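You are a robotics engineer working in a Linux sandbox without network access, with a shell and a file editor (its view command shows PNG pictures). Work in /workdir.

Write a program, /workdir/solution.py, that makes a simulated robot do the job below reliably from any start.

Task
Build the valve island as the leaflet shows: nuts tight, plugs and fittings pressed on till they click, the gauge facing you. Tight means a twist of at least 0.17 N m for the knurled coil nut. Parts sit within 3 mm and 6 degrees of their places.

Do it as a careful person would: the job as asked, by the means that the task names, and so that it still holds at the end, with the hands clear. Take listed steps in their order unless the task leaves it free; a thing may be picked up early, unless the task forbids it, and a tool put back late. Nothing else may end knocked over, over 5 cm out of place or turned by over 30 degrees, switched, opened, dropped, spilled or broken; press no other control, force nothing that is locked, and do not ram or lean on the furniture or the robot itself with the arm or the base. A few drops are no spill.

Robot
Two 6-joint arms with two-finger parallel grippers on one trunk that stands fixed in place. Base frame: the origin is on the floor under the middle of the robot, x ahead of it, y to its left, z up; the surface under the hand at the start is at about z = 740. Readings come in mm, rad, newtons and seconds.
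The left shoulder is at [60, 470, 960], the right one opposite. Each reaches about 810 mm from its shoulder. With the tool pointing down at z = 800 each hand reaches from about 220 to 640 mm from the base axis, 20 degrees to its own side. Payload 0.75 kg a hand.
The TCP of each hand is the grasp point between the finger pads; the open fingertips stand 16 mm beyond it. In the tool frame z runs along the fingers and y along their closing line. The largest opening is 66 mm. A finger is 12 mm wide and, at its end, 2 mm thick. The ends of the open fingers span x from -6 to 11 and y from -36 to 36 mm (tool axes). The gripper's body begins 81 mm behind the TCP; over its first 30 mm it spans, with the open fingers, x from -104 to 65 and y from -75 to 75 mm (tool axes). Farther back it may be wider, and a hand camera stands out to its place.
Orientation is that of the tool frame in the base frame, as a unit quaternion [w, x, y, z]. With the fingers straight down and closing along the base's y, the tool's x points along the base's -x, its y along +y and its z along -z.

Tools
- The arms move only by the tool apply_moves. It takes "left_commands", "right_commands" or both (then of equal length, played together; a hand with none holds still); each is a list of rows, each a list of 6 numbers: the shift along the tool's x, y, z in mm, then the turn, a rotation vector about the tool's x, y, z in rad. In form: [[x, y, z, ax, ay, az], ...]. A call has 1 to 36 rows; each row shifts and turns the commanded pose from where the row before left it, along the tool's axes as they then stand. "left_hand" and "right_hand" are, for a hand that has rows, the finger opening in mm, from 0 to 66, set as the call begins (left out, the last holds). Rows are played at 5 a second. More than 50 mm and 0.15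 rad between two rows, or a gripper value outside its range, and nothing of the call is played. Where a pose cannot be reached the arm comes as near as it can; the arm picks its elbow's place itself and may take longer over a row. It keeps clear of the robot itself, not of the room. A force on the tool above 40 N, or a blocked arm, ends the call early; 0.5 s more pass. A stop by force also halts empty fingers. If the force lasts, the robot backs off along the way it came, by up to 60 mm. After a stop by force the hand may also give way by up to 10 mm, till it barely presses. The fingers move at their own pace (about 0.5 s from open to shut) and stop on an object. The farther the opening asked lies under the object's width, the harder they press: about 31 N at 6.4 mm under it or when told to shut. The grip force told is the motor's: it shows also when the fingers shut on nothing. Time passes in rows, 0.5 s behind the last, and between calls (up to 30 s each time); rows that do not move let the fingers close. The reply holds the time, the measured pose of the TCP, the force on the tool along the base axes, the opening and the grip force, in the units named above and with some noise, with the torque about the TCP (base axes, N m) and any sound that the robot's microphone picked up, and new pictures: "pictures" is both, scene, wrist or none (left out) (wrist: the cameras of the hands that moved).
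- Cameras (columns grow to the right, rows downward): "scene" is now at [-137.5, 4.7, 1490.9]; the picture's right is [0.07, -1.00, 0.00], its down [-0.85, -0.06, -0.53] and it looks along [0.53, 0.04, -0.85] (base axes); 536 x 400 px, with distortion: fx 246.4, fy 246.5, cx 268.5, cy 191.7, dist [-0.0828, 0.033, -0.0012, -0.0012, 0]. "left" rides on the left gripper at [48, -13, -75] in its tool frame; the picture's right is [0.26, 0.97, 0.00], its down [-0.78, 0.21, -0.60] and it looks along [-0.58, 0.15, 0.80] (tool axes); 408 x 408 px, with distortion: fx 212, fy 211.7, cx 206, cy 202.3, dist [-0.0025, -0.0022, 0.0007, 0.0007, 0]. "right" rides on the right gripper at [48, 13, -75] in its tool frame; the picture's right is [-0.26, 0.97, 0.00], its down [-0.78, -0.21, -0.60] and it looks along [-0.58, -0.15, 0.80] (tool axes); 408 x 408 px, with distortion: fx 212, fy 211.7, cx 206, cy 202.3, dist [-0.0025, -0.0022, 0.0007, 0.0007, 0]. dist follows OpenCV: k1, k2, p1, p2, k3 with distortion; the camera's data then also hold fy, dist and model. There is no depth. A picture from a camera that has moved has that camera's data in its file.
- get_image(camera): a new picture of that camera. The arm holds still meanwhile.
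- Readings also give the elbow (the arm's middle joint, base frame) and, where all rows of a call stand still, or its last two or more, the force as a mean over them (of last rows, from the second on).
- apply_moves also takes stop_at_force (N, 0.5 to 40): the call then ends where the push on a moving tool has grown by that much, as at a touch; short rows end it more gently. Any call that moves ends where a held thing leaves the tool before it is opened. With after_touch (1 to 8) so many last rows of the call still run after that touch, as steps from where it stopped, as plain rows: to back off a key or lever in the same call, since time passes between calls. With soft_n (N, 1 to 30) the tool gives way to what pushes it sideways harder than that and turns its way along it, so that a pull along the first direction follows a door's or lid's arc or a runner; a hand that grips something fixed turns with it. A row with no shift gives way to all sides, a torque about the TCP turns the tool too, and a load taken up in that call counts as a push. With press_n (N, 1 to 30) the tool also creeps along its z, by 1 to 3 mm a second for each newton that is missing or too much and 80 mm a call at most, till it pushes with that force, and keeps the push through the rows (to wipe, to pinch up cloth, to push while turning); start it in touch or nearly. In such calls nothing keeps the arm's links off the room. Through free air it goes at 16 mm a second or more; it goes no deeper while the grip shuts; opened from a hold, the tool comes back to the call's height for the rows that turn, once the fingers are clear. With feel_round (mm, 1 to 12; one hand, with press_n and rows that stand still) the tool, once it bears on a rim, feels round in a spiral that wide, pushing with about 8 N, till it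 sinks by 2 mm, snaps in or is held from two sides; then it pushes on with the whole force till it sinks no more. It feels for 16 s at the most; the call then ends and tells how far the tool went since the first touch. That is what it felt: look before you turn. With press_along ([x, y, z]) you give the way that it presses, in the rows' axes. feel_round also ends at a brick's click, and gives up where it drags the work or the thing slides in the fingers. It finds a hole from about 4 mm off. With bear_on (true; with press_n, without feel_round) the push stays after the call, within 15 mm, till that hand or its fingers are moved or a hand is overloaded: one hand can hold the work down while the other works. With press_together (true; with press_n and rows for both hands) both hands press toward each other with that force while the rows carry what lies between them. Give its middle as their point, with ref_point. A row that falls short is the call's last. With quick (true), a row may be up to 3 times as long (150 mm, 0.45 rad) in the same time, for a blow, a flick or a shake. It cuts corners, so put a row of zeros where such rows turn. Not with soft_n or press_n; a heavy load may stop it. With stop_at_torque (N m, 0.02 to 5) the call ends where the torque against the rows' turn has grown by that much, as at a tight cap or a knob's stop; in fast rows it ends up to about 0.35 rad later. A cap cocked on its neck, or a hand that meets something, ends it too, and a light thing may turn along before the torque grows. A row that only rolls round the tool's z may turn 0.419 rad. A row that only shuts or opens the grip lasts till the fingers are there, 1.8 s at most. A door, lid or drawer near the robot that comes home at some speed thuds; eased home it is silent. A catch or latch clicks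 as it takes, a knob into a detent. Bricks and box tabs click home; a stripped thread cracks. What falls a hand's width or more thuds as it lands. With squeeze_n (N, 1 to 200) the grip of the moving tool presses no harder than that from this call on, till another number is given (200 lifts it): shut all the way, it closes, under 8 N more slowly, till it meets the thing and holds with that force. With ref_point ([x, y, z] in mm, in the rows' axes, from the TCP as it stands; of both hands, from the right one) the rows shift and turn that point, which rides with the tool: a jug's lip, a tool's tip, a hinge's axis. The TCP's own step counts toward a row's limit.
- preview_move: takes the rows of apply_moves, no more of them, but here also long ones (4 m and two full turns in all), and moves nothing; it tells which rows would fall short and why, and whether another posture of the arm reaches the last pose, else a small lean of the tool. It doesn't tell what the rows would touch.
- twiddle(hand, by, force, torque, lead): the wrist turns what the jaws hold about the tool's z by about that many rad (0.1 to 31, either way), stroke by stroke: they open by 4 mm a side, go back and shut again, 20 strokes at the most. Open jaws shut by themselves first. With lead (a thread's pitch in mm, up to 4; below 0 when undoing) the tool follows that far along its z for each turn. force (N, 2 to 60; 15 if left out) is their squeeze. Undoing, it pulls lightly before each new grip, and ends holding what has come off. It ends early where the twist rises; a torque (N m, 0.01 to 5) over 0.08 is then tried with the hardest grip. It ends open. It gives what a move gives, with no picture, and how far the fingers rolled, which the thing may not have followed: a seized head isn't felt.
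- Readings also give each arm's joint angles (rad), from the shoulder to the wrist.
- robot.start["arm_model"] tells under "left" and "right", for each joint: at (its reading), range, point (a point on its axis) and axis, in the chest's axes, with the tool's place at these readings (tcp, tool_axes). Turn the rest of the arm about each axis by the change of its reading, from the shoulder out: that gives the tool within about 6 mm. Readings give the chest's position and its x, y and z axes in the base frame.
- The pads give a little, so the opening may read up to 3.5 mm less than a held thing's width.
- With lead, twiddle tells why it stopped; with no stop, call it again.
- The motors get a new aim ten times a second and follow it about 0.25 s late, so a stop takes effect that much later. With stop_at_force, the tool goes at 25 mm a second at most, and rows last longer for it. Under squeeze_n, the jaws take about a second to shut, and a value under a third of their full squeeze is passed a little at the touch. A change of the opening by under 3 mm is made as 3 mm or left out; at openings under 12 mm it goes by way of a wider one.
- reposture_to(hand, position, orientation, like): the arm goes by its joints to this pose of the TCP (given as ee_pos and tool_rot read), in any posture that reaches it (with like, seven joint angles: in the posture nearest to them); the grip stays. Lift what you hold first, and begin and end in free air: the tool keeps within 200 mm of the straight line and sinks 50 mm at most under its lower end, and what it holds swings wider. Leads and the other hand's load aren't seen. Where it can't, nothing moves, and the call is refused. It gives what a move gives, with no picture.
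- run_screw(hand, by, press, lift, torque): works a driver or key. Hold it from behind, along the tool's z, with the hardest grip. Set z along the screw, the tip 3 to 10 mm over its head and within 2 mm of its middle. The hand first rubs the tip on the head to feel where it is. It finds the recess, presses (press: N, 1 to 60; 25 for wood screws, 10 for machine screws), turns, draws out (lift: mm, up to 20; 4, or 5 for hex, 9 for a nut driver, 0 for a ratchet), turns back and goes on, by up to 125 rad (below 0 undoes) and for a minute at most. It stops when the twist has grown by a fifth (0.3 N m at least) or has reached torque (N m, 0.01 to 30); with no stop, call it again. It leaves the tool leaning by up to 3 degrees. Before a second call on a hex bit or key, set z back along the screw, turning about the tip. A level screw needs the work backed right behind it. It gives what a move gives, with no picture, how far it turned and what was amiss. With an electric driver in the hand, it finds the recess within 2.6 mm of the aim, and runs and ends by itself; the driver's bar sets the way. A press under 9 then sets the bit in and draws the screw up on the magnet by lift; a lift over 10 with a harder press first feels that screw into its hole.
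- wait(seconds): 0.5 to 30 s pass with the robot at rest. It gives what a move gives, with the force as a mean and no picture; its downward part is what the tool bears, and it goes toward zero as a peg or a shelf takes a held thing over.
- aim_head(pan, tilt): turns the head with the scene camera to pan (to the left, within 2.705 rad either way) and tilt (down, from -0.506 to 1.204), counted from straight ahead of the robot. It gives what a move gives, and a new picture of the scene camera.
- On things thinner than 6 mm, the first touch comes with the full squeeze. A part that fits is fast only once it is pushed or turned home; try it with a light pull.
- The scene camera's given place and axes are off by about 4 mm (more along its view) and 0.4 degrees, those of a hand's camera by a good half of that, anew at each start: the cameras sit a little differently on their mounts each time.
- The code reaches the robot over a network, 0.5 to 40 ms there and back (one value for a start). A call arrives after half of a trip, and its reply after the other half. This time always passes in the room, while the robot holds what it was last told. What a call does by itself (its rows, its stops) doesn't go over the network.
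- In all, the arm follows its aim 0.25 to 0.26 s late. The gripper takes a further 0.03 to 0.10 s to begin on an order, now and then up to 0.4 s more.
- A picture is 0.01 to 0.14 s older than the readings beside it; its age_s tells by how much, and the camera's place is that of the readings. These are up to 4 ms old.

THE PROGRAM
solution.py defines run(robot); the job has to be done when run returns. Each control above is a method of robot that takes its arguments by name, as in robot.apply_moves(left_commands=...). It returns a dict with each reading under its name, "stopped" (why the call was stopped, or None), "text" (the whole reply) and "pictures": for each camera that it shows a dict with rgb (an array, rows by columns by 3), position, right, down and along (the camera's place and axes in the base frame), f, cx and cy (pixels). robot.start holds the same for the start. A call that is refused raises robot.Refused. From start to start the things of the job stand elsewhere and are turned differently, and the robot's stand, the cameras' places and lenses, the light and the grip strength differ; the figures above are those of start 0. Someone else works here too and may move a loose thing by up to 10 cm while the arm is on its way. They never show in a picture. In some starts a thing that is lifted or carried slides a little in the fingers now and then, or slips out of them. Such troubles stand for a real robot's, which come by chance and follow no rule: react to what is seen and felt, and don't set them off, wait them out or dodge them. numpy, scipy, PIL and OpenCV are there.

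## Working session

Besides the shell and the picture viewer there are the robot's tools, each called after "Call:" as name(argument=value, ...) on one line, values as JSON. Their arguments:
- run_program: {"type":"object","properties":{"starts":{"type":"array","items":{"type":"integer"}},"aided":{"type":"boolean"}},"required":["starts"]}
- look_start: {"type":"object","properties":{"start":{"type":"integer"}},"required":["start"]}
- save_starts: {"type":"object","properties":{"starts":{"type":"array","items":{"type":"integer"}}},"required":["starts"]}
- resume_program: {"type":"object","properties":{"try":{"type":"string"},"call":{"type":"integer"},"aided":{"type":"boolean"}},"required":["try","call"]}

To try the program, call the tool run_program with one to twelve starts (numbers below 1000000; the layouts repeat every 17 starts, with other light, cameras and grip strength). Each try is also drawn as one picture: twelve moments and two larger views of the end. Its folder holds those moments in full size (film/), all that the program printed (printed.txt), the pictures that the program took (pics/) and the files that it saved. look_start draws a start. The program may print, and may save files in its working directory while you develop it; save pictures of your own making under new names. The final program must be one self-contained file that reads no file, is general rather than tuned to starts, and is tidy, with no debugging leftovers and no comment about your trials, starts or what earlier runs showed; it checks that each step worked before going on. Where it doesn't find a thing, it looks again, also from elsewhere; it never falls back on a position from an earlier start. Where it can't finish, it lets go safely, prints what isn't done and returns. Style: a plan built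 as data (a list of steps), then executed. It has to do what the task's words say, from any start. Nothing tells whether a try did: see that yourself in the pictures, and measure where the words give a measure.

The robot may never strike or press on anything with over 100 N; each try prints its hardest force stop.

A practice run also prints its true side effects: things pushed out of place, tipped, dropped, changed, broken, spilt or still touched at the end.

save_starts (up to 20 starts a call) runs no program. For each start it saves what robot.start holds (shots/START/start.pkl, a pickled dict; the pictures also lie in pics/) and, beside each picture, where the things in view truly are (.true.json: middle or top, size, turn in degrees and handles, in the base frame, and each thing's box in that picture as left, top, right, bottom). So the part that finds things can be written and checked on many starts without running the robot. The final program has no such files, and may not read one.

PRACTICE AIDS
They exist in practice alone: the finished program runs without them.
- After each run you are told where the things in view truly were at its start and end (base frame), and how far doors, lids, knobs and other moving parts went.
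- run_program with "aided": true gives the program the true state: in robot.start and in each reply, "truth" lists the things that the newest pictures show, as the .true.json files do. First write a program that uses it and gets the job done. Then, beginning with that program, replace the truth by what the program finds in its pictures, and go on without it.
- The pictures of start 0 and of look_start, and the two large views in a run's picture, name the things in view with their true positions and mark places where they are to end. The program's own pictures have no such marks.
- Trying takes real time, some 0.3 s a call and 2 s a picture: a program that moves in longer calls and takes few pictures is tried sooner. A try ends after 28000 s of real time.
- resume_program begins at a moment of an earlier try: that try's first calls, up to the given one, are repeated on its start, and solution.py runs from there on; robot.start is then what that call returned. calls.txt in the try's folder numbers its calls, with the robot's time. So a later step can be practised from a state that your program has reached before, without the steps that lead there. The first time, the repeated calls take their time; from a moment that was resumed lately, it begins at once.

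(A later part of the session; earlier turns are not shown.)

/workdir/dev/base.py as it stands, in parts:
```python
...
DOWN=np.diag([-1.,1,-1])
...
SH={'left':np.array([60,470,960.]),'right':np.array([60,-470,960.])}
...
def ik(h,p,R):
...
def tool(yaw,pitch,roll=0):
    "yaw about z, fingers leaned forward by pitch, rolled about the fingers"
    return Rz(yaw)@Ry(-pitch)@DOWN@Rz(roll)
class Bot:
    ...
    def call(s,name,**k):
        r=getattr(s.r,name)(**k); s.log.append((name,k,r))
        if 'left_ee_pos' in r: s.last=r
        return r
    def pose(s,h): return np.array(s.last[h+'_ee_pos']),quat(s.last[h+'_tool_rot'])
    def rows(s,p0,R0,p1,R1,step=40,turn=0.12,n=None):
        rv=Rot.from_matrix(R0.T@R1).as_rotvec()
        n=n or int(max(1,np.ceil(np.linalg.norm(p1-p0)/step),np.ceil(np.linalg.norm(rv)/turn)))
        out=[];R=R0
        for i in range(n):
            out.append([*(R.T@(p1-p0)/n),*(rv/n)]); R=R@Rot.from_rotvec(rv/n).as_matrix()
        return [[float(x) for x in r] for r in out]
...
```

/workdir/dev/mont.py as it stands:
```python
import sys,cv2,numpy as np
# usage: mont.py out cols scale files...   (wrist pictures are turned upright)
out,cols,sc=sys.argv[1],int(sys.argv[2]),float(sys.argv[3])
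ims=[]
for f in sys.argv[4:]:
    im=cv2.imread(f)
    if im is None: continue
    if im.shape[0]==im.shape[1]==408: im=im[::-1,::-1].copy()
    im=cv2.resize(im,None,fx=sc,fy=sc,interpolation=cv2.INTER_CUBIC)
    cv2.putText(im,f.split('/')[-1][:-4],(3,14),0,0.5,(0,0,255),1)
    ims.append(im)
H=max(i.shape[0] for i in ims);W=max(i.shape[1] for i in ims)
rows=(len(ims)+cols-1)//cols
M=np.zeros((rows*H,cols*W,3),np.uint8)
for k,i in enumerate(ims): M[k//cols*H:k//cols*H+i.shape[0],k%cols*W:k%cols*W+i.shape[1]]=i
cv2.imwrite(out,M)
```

```bash
cd /workdir; cat > dev/e2.py <<'EOF'
def run(robot):
    b=Bot(robot)
    try:
        b.go('right',[400,-400,1000],DOWN)
        b.go('left',[450,250,980],tool(-20,20,-10))
        for p,R in [([600,150,900],tool(-25,40,-25)),([690,190,960],tool(-20,40,-20)),([700,110,960],tool(-25,45,-25)),([690,190,880],tool(-20,40,-20)),([690,110,880],tool(-25,45,-25)),([690,60,900],tool(-30,50,-25)),([680,150,810],tool(-25,40,-25)),([660,150,880],tool(-25,40,-25)),([560,10,880],tool(-30,45,0)),([540,-30,870],tool(-30,50,0))]:
            print(ik('left',p,R))
            b.go('left',p,R,pictures='wrist')
        b.go('left',[400,250,1000],DOWN)
        b.go('right',[500,-200,950],tool(30,20,20))
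        for p,R in [([650,-40,920],tool(38,50,35)),([690,-70,960],tool(38,55,35)),([690,-40,880],tool(38,55,35)),([670,-40,900],tool(38,45,35)),([600,-60,890],tool(38,35,35)),([580,-60,870],tool(0,35,0)),([560,0,860],tool(20,40,0)),([560,-120,840],tool(20,30,0)),([500,-60,800],tool(20,35,15))]:
            print(ik('right',p,R))
            b.go('right',p,R,pictures='wrist')
        b.go('right',[400,-400,1000],DOWN)
    finally: b.save()
EOF
cat dev/base.py dev/e2.py > solution.py; cat > tmp/t.py <<'EOF'
exec(open('solution.py').read())
class Bot:
    def __init__(s,r):pass
    def go(s,*a,**k):pass
    def save(s):pass
run(None)
EOF
python3 tmp/t.py
```

```text
(array([ 0.56,  0.62,  1.34, -0.17,  0.49,  0.68]), np.float64(508.6583843050409))
(array([ 0.43,  0.83,  0.76, -0.07,  0.86,  0.46]), np.float64(581.8802131515047))
(None, np.float64(610.1370951530566))
(array([ 0.43,  0.89,  0.92, -0.09,  0.64,  0.49]), np.float64(566.1287857503432))
(array([ 0.54,  1.03,  0.68, -0.12,  0.65,  0.6 ]), np.float64(588.156750706307))
(array([ 0.59,  1.16,  0.4 , -0.08,  0.71,  0.54]), np.float64(602.8133866882667))
(array([ 0.49,  1.02,  0.89, -0.06,  0.53,  0.53]), np.float64(569.4484148664284))
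(array([ 0.5 ,  0.84,  1.01, -0.08,  0.6 ,  0.55]), np.float64(556.6404690103893))
(array([ 0.8 ,  0.82,  1.09, -0.41,  0.5 ,  0.57]), np.float64(545.9002007269434))
(array([ 0.88,  0.87,  1.07, -0.67,  0.45,  0.86]), np.float64(549.1481462559415))
(array([0.62, 0.96, 0.74, 0.06, 0.58, 0.53]), np.float64(583.8893377501702))
(array([0.54, 0.99, 0.58, 0.18, 0.62, 0.4 ]), np.float64(594.7662113098042))
(array([0.58, 1.19, 0.46, 0.13, 0.54, 0.45]), np.float64(600.5589594220912))
(None, np.float64(610.7187267235696))
(array([0.65, 0.87, 0.88, 0.01, 0.78, 0.59]), np.float64(571.1787201608777))
(array([ 0.79,  0.96,  0.77, -0.5 ,  1.01,  0.97]), np.float64(581.2853704163068))
(array([ 0.84,  0.95,  0.86, -0.46,  0.75,  0.74]), np.float64(572.94292517566))
(array([ 0.66,  0.73,  1.29, -0.26,  0.63,  0.49]), np.float64(517.2228928337623))
(array([ 0.84,  0.77,  1.41, -0.61,  0.49,  1.23]), np.float64(497.96039061352906))
```

```bash
cd /workdir; sed -i 's/(\[700,110,960\],tool(-25,45,-25))/([690,110,955],tool(-25,47,-25))/; s/(\[670,-40,900\],tool(38,45,35))/([660,-50,900],tool(38,45,35))/' dev/e2.py; cat dev/base.py dev/e2.py > solution.py
```

```text
(no output)
```

Call:
run_program(starts=[0])

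```text
start 0: the program ran to its end; ended at 31 s after 24 calls; force stops 0; side effects: none; picture: runs/004_start0/film.png
truly, at the start (base frame, mm): blue valve middle [379.0, 102.0, 753.0], turned -88.0 degrees; solenoid coil middle [624.0, 258.0, 755.0], turned -58.0 degrees; green valve middle [394.0, 237.0, 753.0], turned -106.0 degrees; solenoid coil middle [471.0, 71.0, 755.0], turned -78.0 degrees; red valve middle [377.0, 147.0, 753.0], turned -90.0 degrees; solenoid coil middle [585.0, 139.0, 755.0], turned -113.0 degrees; knurled coil nut middle [397.0, -220.0, 748.0], turned 121.0 degrees; coil plug middle [464.0, -199.0, 754.0], turned -125.0 degrees; knurled coil nut middle [477.0, -314.0, 748.0], turned 72.0 degrees; coil plug middle [527.0, -311.0, 754.0], turned -113.0 degrees; knurled coil nut middle [445.0, -249.0, 748.0], turned 88.0 degrees; coil plug middle [499.0, -247.0, 754.0], turned -75.0 degrees; bronze silencer middle [605.0, -250.0, 770.0], turned -68.0 degrees; bronze silencer middle [631.0, -315.0, 770.0], turned -68.0 degrees; stem elbow middle [660.0, -235.0, 765.0], turned -68.0 degrees; pressure gauge middle [683.0, -294.0, 778.0], turned -68.0 degrees
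truly, at the end (base frame, mm): blue valve middle [379.0, 102.0, 753.0], turned -88.0 degrees; solenoid coil middle [624.0, 258.0, 755.0], turned -58.0 degrees; green valve middle [394.0, 237.0, 753.0], turned -106.0 degrees; solenoid coil middle [471.0, 71.0, 755.0], turned -78.0 degrees; red valve middle [377.0, 147.0, 753.0], turned -90.0 degrees; solenoid coil middle [585.0, 139.0, 755.0], turned -113.0 degrees; knurled coil nut middle [397.0, -220.0, 748.0], turned 121.0 degrees; coil plug middle [464.0, -199.0, 754.0], turned -125.0 degrees; knurled coil nut middle [477.0, -314.0, 748.0], turned 72.0 degrees; coil plug middle [527.0, -311.0, 754.0], turned -113.0 degrees; knurled coil nut middle [445.0, -249.0, 748.0], turned 88.0 degrees; coil plug middle [499.0, -247.0, 754.0], turned -75.0 degrees; bronze silencer middle [605.0, -250.0, 770.0], turned -68.0 degrees; bronze silencer middle [631.0, -315.0, 770.0], turned -68.0 degrees; stem elbow middle [660.0, -235.0, 765.0], turned -68.0 degrees; pressure gauge middle [683.0, -294.0, 778.0], turned -68.0 degrees
(array([ 0.5 ,  0.84,  1.01, -0.08,  0.6 ,  0.55]), np.float64(556.6404690103893))
10 left go [660. 150. 880.] err [2.8 4.9 2.7] [-0.18 -0.44  0.37] F [13.1, -5.6, -1.3] None t 11.7
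(array([ 0.8 ,  0.82,  1.09, -0.41,  0.5 ,  0.57]), np.float64(545.9002007269434))
11 left go [560.  10. 880.] err [-5.1 -1.1  6. ] [ 0.16 -0.21  0.1 ] F [-5.8, 6.1, 0.1] None t 13.2
(array([ 0.88,  0.87,  1.07, -0.67,  0.45,  0.86]), np.float64(549.1481462559415))
12 left go [540. -30. 870.] err [1.5 1.2 6.1] [ 0.11 -0.4  -0.08] F [-5.9, 9.1, 2.3] None t 14.1
13 left go [ 400.  250. 1000.] err [ 2.2 -4.  -6. ] [-0.34 -0.69  0.  ] F [6.4, -5.5, 1.3] None t 16.5
14 right go [ 500. -200.  950.] err [-3.3 -4.2  0.4] [-0.57  0.2   0.3 ] F [-7.0, -4.9, -0.9] None t 18.2
(array([0.62, 0.96, 0.74, 0.06, 0.58, 0.53]), np.float64(583.8893377501702))
15 right go [650. -40. 920.] err [ 4.9 -0.7 -2.4] [-0.66  0.29 -0.38] F [-11.1, -8.7, 0.2] None t 19.9
(array([0.54, 0.99, 0.58, 0.18, 0.62, 0.4 ]), np.float64(594.7662113098042))
16 right go [690. -70. 960.] err [0.7 1.2 1.6] [ 0.35 -0.11 -0.05] F [-14.2, -7.2, 0.1] None t 20.8
(array([0.58, 1.19, 0.46, 0.13, 0.54, 0.45]), np.float64(600.5589594220912))
17 right go [690. -40. 880.] err [ 0.3 -0.8 -1.9] [-0.06  0.18  0.26] F [-12.3, -8.8, 1.2] None t 21.9
(array([0.6 , 1.07, 0.54, 0.07, 0.75, 0.52]), np.float64(596.9443734944364))
18 right go [660. -50. 900.] err [  0.8   0.3 -13.8] [-0.21 -0.05  0.02] F [15.5, 10.0, -1.6] None t 22.8
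(array([0.65, 0.87, 0.88, 0.01, 0.78, 0.59]), np.float64(571.1787201608777))
19 right go [600. -60. 890.] err [-1.9  1.8  2.1] [-0.36  0.07  0.05] F [11.2, 7.2, -1.3] None t 23.9
(array([ 0.79,  0.96,  0.77, -0.5 ,  1.01,  0.97]), np.float64(581.2853704163068))
20 right go [580. -60. 870.] err [-0.5 -0.3 13.3] [ 0.98 -0.53 -0.05] F [-9.9, -9.7, -0.8] None t 25.2
(array([ 0.84,  0.95,  0.86, -0.46,  0.75,  0.74]), np.float64(572.94292517566))
21 right go [560.   0. 860.] err [ 2.5 -0.9  6. ] [ 0.07 -0.72 -0.66] F [-0.5, -0.4, 1.7] None t 26.3
(array([ 0.66,  0.73,  1.29, -0.26,  0.63,  0.49]), np.float64(517.2228928337623))
22 right go [ 560. -120.  840.] err [ -1.5   1.1 -17.1] [-0.97  1.14  0.19] F [8.9, 7.5, -4.8] None t 27.6
(array([ 0.84,  0.77,  1.41, -0.61,  0.49,  1.23]), np.float64(497.96039061352906))
23 right go [500. -60. 800.] err [0.6 0.6 7.2] [ 0.08 -0.3   0.4 ] F [4.7, 4.5, -1.7] None t 28.8
24 right go [ 400. -400. 1000.] err [-3.9 -0.3 -7.7] [ 1.26  0.46 -0.34] F [-0.1, -0.2, -3.9] None t 31.5
```

```bash
cd /workdir; ls runs/*/pics | tail -50 | grep png | tr '\n' ' '
```

```text
022_left.png 023_left.png 000_left.png 000_right.png 000_scene.png 003_left.png 004_left.png 006_left.png 007_left.png 008_left.png 009_left.png 010_left.png 012_left.png 013_left.png 014_left.png 018_right.png 019_right.png 020_right.png 022_right.png 023_right.png 024_right.png 025_right.png 026_right.png 028_right.png 
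```

```bash
cd /workdir; P=runs/004_start0/pics; python3 dev/mont.py tmp/a.png 3 1.5 $P/{003,004,006,007,008,009}_left.png $P/{018,019,020}_right.png; python3 dev/mont.py tmp/b.png 3 1.5 $P/{010,013,014}_left.png $P/{022,023,024,025,026,028}_right.png
```

```text
(no output)
```

View /workdir/tmp/a.png

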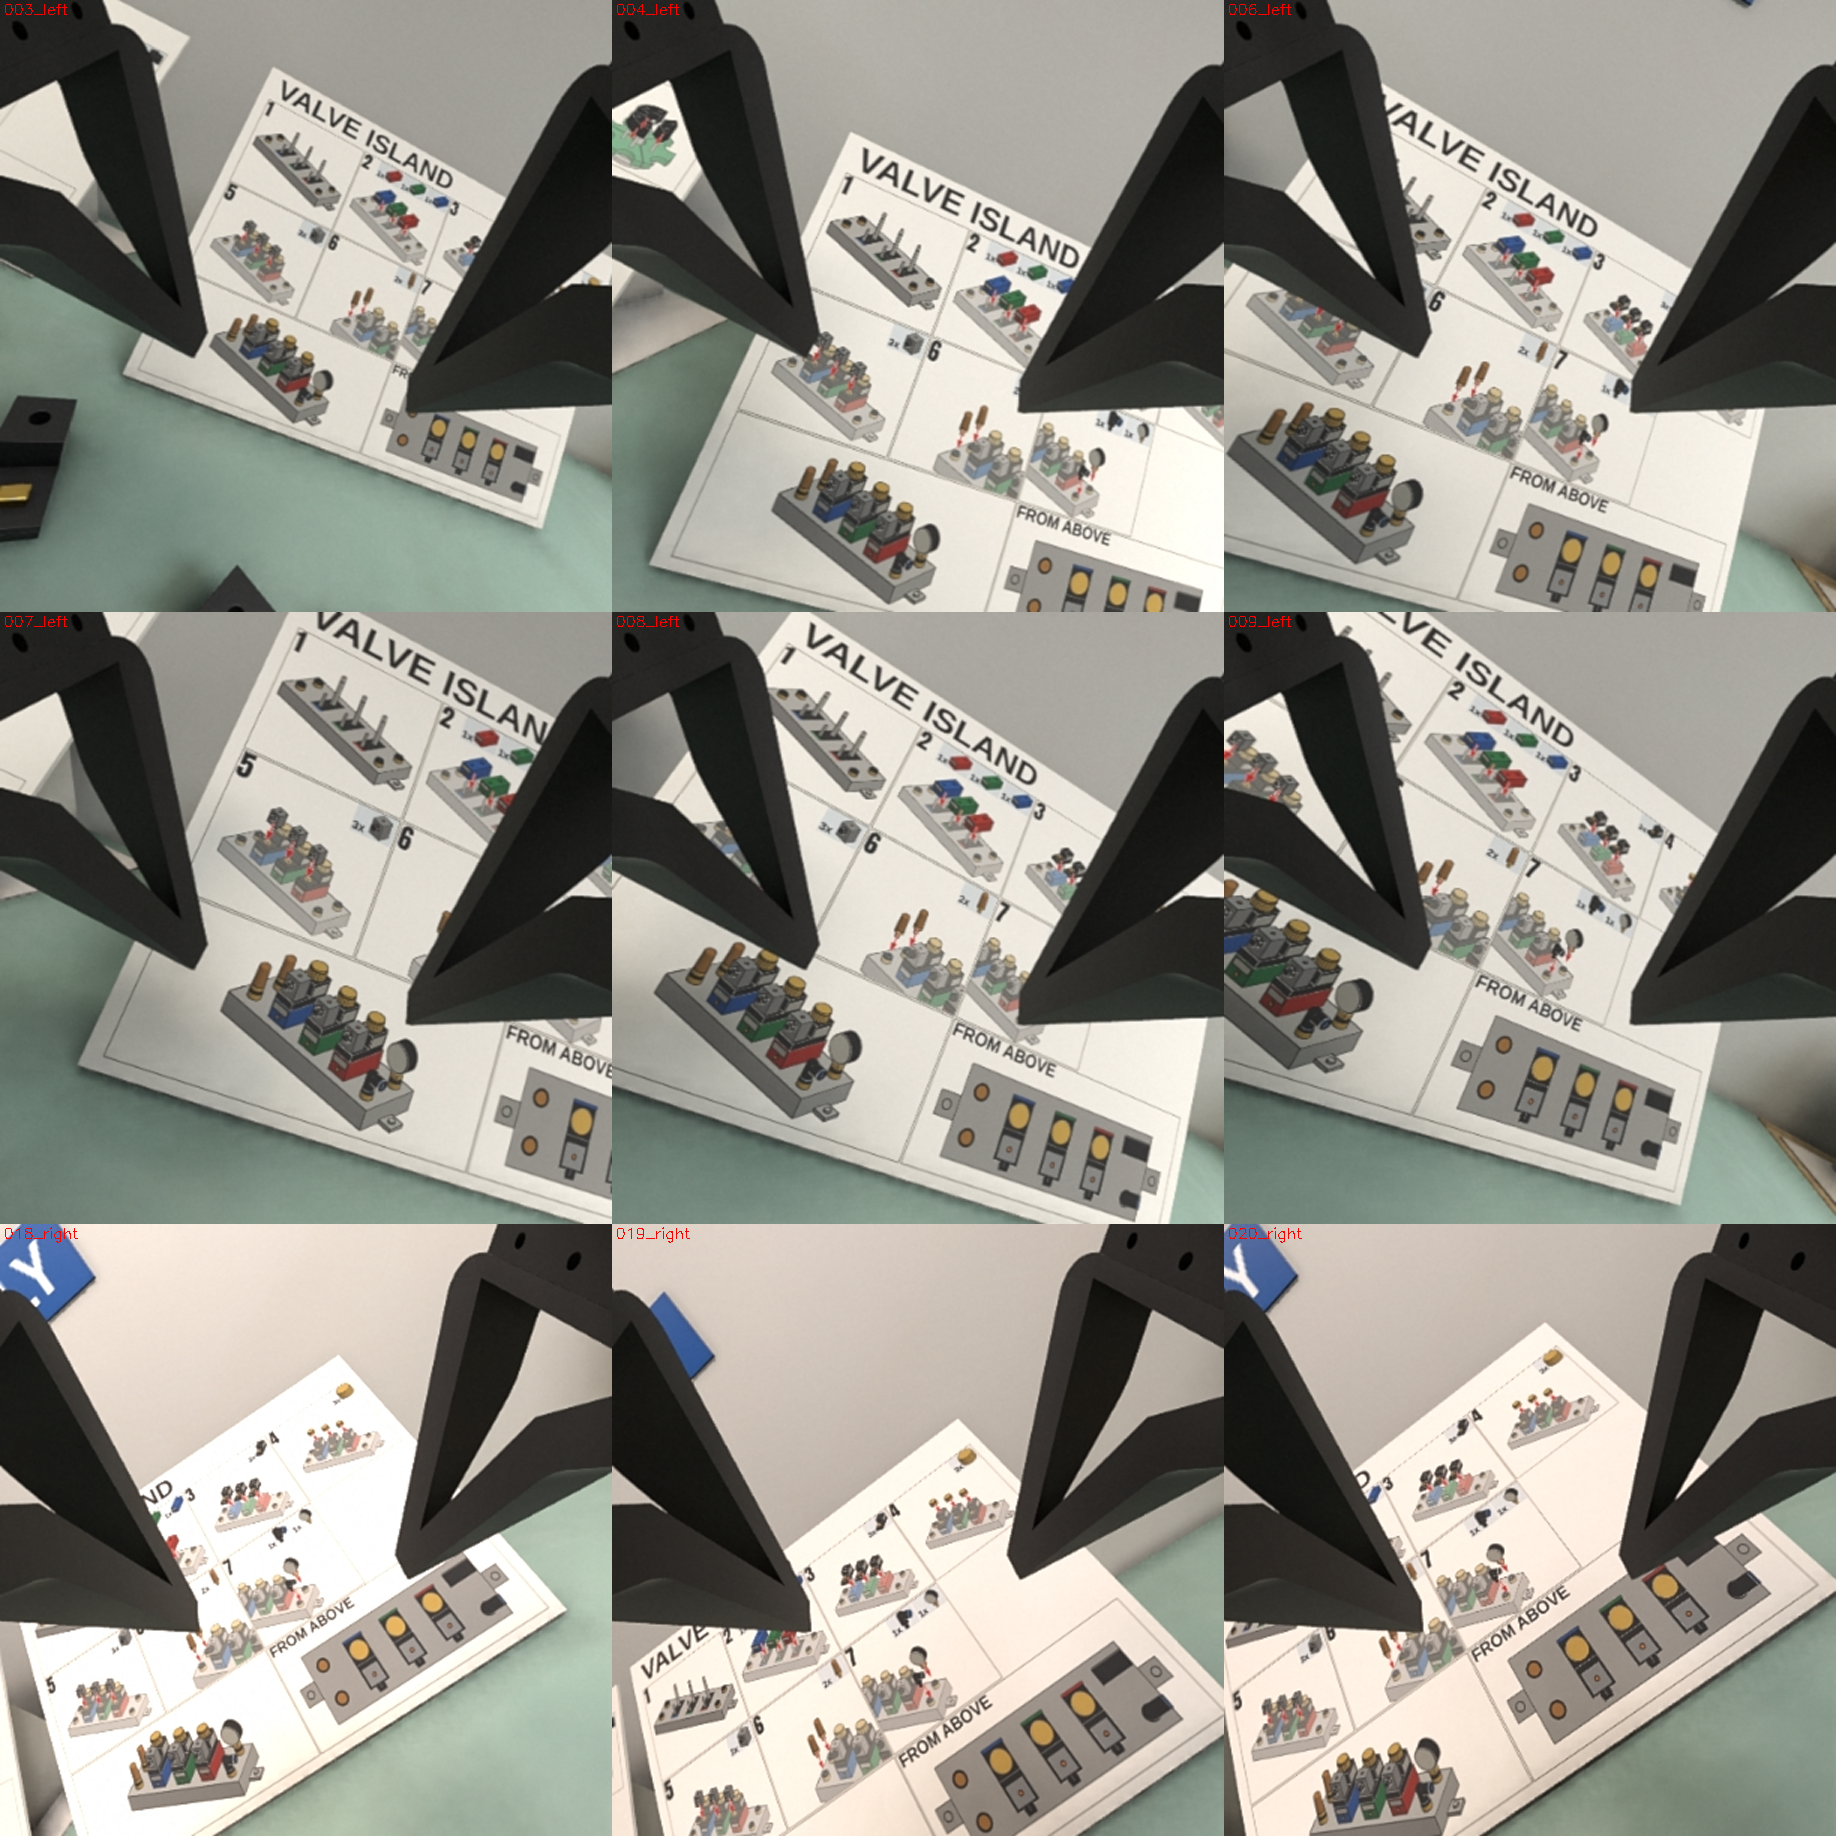

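View /workdir/tmp/b.png

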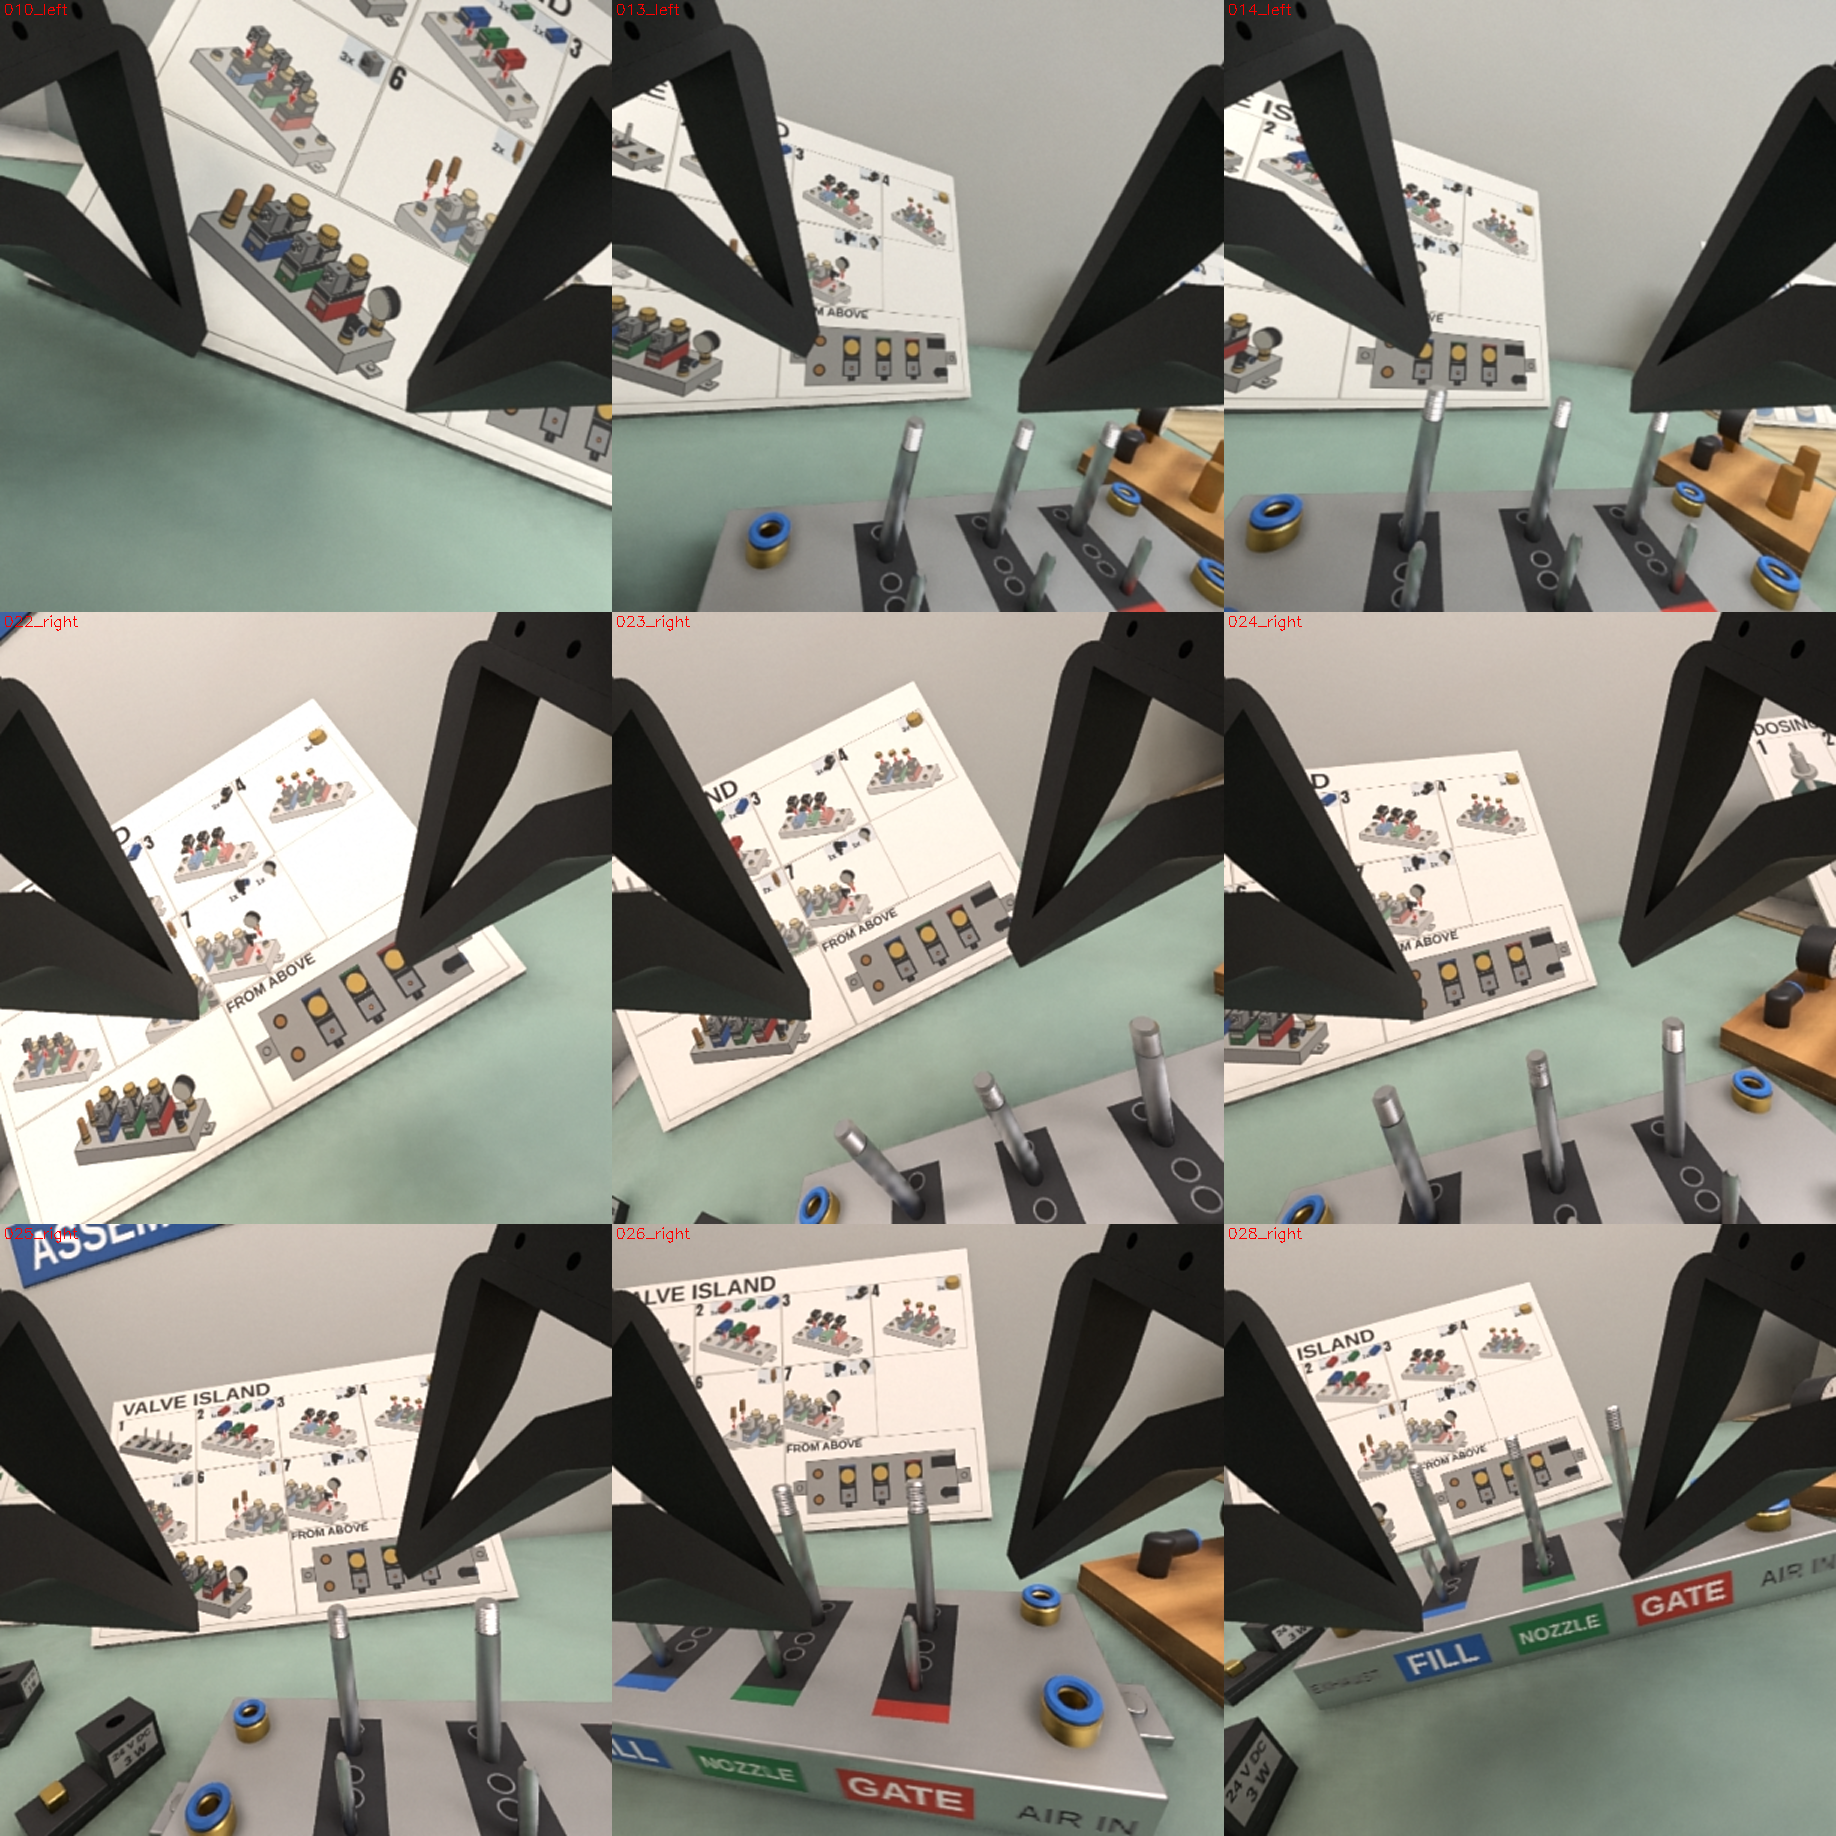

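```bash
cd /workdir; python3 -c "
import cv2,numpy as np
def f(n,x0,y0,x1,y1,s):
    im=cv2.imread('runs/004_start0/pics/'+n+'.png')[::-1,::-1]
    return cv2.resize(im[y0:y1,x0:x1],None,fx=s,fy=s,interpolation=cv2.INTER_CUBIC)
a=f('010_left',115,100,285,270,5);b=f('009_left',150,230,320,400,5)
cv2.imwrite('tmp/a.png',np.hstack([a,b]))
import pickle
ims=[]
for s in range(17):
    p=pickle.load(open(f'shots/{s}/start.pkl','rb'))['pictures']['scene']
    R=np.array([p['right'],p['down'],p['along']])
    ys,xs=np.meshgrid(np.arange(200,-420,-1.25),np.arange(760,460,-1.25))
    P=np.stack([xs,ys,0*xs+770],-1).reshape(-1,3)
    uv=cv2.projectPoints((P-p['position'])@R.T,np.zeros(3),np.zeros(3),np.array([[p['f'],0,p['cx']],[0,p['fy'],p['cy']],[0,0,1]]),p['dist'])[0].reshape(*xs.shape,2).astype('f4')
    im=cv2.remap(p['rgb'][...,::-1],uv[...,0],uv[...,1],cv2.INTER_CUBIC)
    for x in (500,600,700): cv2.line(im,(0,int((760-x)/1.25)),(10,int((760-x)/1.25)),(0,0,255))
    cv2.drawMarker(im,(int(250/1.25),int(160/1.25)),(0,255,255),0,8)
    cv2.putText(im,str(s),(3,14),0,0.5,(0,0,255),1)
    ims.append(im)
ims.append(0*im)
cv2.imwrite('tmp/b.png',np.vstack([np.hstack(ims[i:i+3]) for i in range(0,18,3)]))
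"
```

```text
(no output)
```

View /workdir/tmp/a.png

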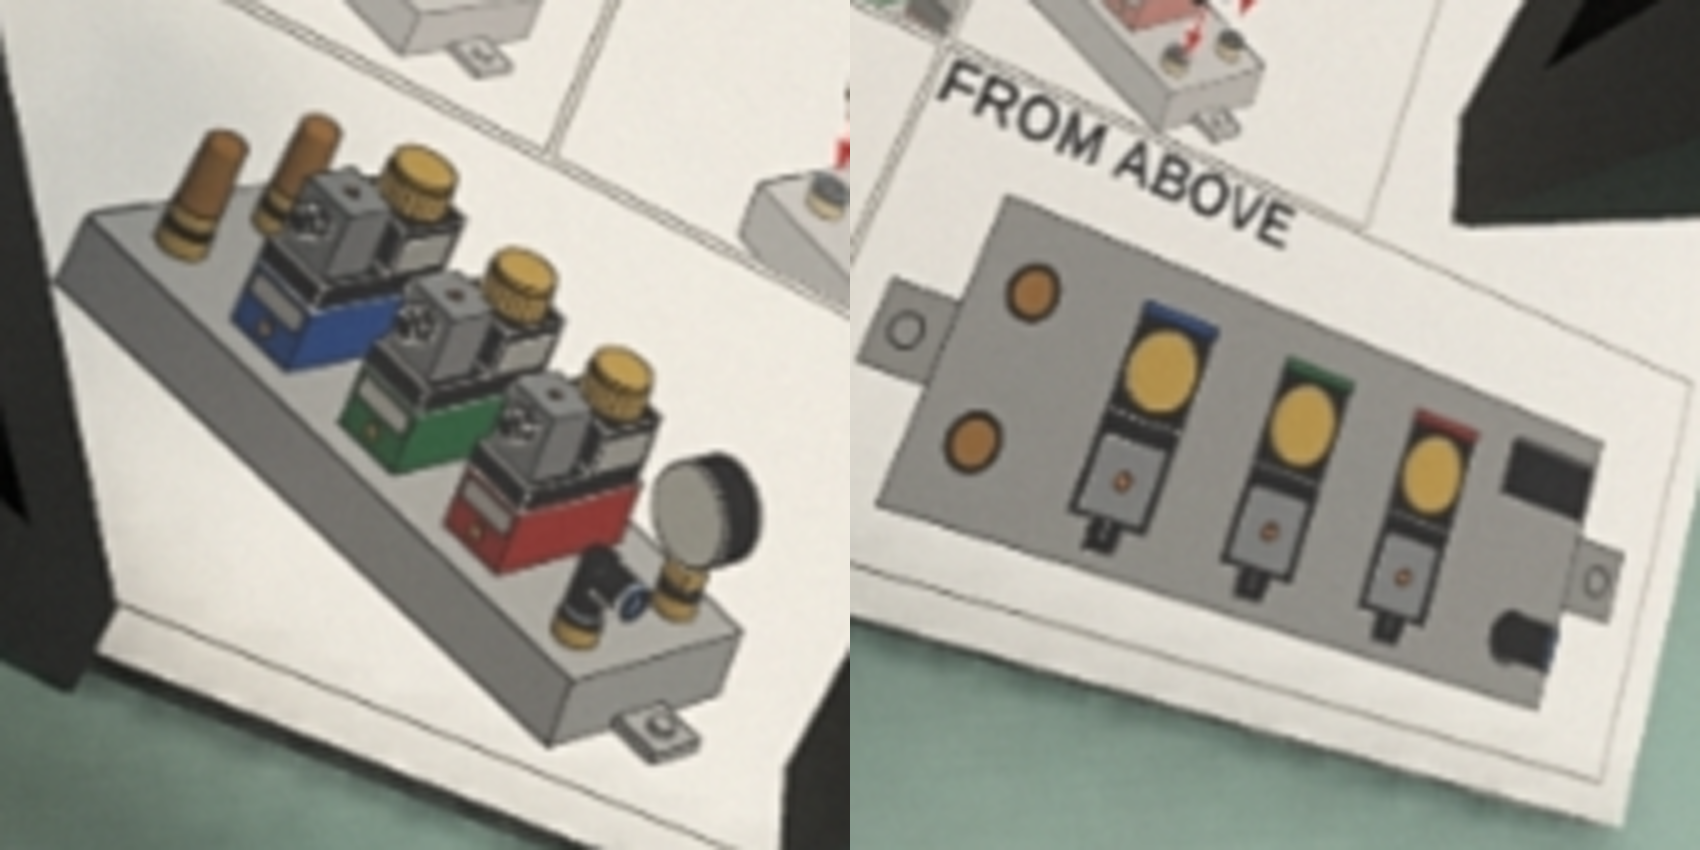

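View /workdir/tmp/b.png

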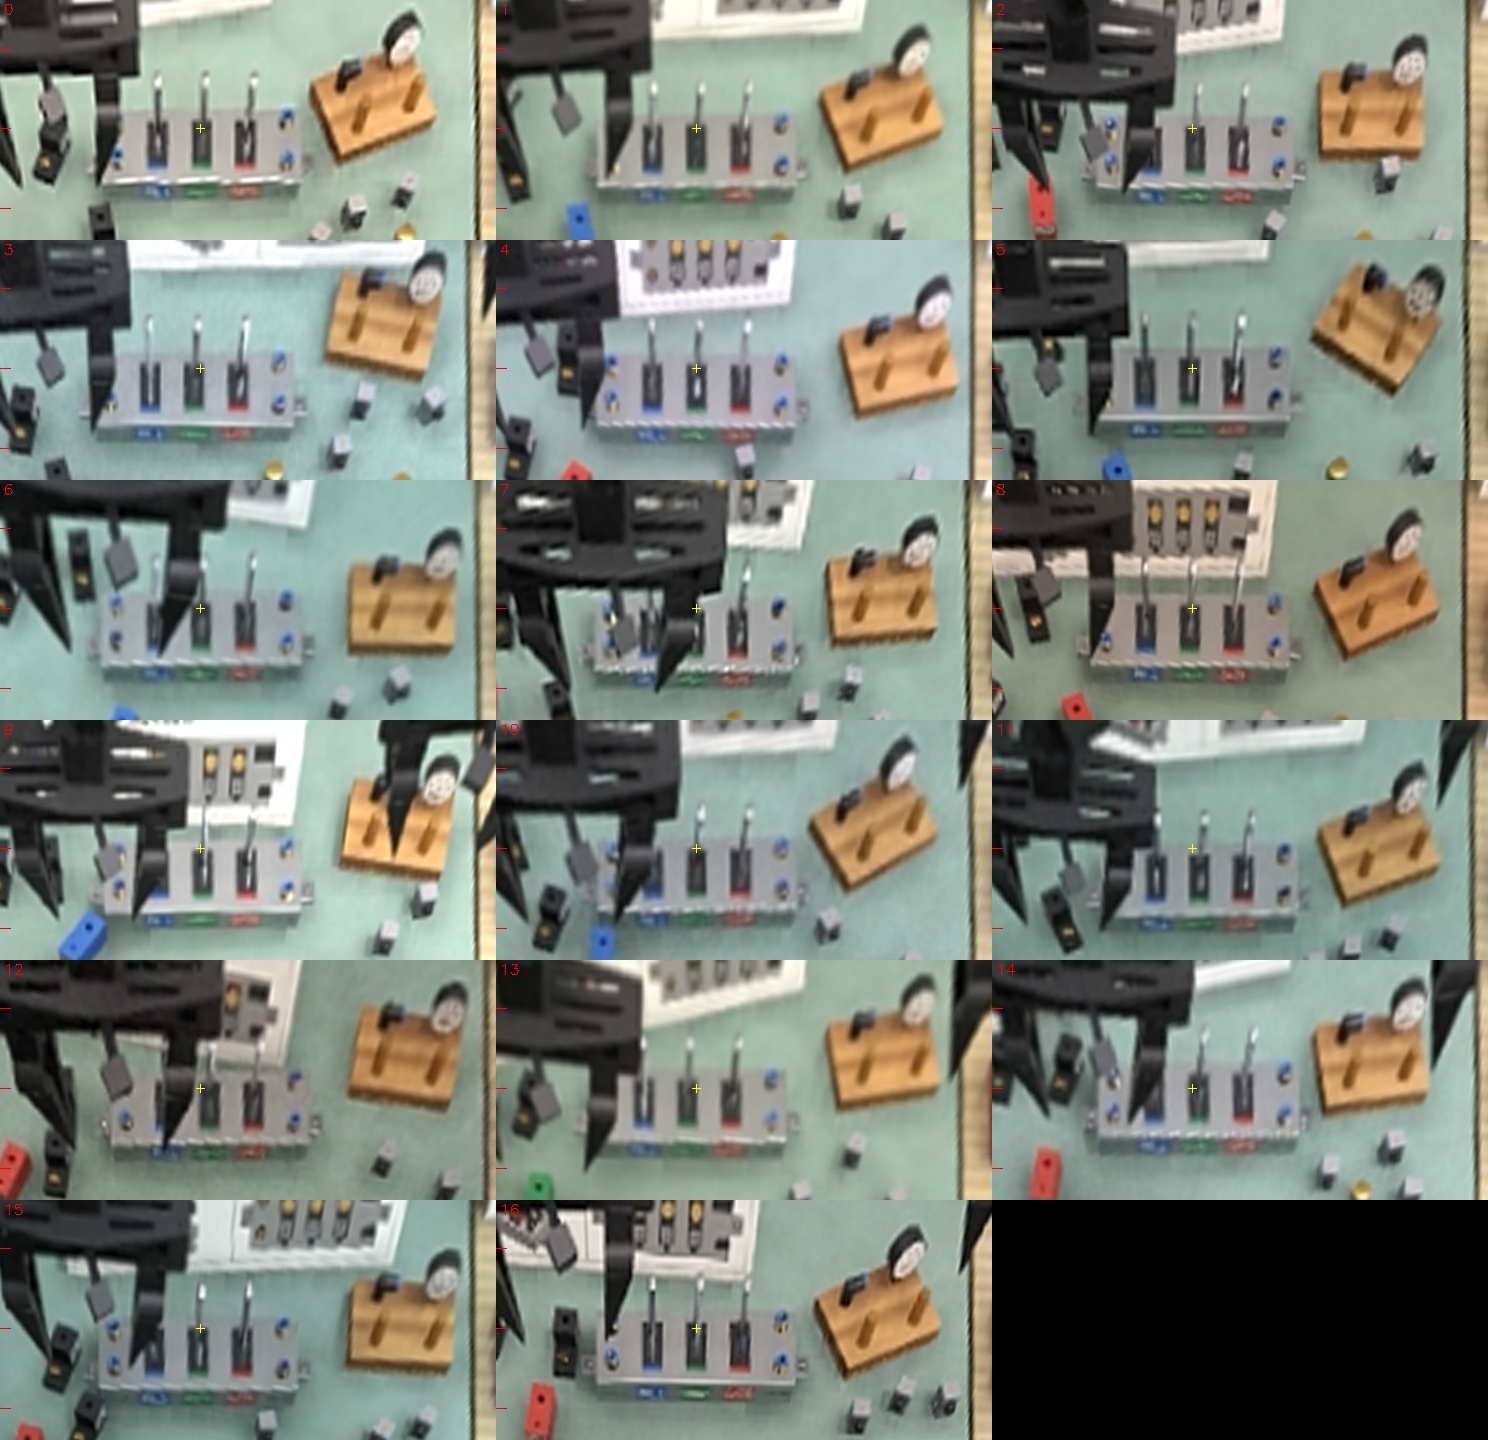

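```bash
cd /workdir; cat > dev/e3.py <<'EOF'
def run(robot):
    b=Bot(robot)
    C={h:list(b.pose(h)) for h in SH}
    rec=[]
    def mv(h,p,R,still=0,step=40,tag='',**k):
        p=np.array(p,float)
        r=b.call('apply_moves',**{h+'_commands':b.rows(*C[h],p,R,step)+[[0]*6]*still},**k)
        C[h]=[p,R]
        p1,R1=b.pose(h)
        q=np.array(r[h+'_joint angles'])[[0,1,3,4,5,6]]
        qc=ik(h,p,R)[0]
        rec.append((tag,h,p,R,p1,R1,q,qc,r[h+'_ft_force'],r['t']))
        print(tag,h,p,'err',p1-p,'dq',np.round((q-qc)*1000),'F',r[h+'_ft_force'],r['t'],r['stopped'])
    try:
        mv('left',[400,300,1000],DOWN)
        h='right'
        mv(h,[450,-250,950],tool(10,20,90))
        R=tool(0,35,180)
        P=np.array([560,-50,900.])
        mv(h,P,R,pictures='both')
        for i in range(4): mv(h,P,R,still=4,tag='wait')
        for ax in (2,0,1):
            for d in [3,6,9,12,15,18,21,18,15,12,9,6,3,0,-3,-6,-9,-12,-15,-12,-9,-6,-3,0]:
                p=P.copy();p[ax]+=d
                if ax==0: p[0]-=10
                mv(h,p,R,tag=f'ax{ax}')
        for k,f in enumerate((Rz,Ry,Rx)):
            for d in [1,2,3,2,1,0,-1,-2,-3,-2,-1,0]:
                mv(h,P,f(d)@R,tag=f'rot{k}')
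        mv(h,[540,-60,920],tool(0,45,180),pictures='wrist')
        mv(h,[540,0,890],tool(0,45,180),pictures='wrist')
        mv(h,[540,-100,890],tool(0,25,180),pictures='wrist')
        mv(h,[430,-120,900],tool(0,20,180),pictures='wrist')
        mv('left',[400,100,920],tool(-70,50,0),pictures='wrist')
        mv(h,[430,-120,900],tool(0,0,90))
        b.call('get_image',camera='left')
        mv(h,[430,-120,900],tool(0,0,0))
        b.call('get_image',camera='left')
    finally:
        b.save();pickle.dump(rec,open('rec.pkl','wb'))
EOF
cat dev/base.py dev/e3.py > solution.py; cat > tmp/t.py <<'EOF'
exec(open('dev/base.py').read())
for h,p,R in [('right',[450,-250,950],tool(10,20,90)),('right',[450,-250,950],tool(10,20,-90)),('right',[560,-50,900],tool(0,35,180)),('right',[570,-30,920],tool(0,35,180)),('right',[540,0,890],tool(0,45,180)),('right',[540,-100,890],tool(0,25,180)),('right',[430,-120,900],tool(0,0,90)),('left',[400,100,920],tool(-70,50,0))]:
    print(ik(h,p,R))
EOF
python3 tmp/t.py
```

```text
(array([ 0.57,  0.15,  1.79, -0.17,  0.88,  2.06]), np.float64(423.1397204026678))
(array([ 0.57,  0.15,  1.79, -0.17,  0.88, -1.08]), np.float64(423.1397204026678))
(array([ 0.83,  0.9 ,  0.79, -0.5 ,  1.07, -2.15]), np.float64(579.3902785146394))
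(array([ 0.84,  1.1 ,  0.34, -0.46,  1.3 , -2.27]), np.float64(604.3564195141126))
(array([ 0.95,  0.98,  0.74, -0.73,  1.03, -1.93]), np.float64(583.721701672797))
(array([ 0.75,  0.76,  1.04, -0.34,  1.05, -2.26]), np.float64(552.9139963539751))
(array([0.76, 0.6 , 1.22, 0.  , 1.32, 2.33]), np.float64(528.1382986491323))
(array([ 0.67,  0.25,  2.  ,  1.34,  0.43, -1.7 ]), np.float64(376.4789726696794))
```

```bash
cd /workdir; sed -i 's/tool(10,20,90)/tool(10,20,-90)/; s/tool(0,0,90)/tool(0,0,-90)/' dev/e3.py; cat dev/base.py dev/e3.py > solution.py
```

```text
(no output)
```

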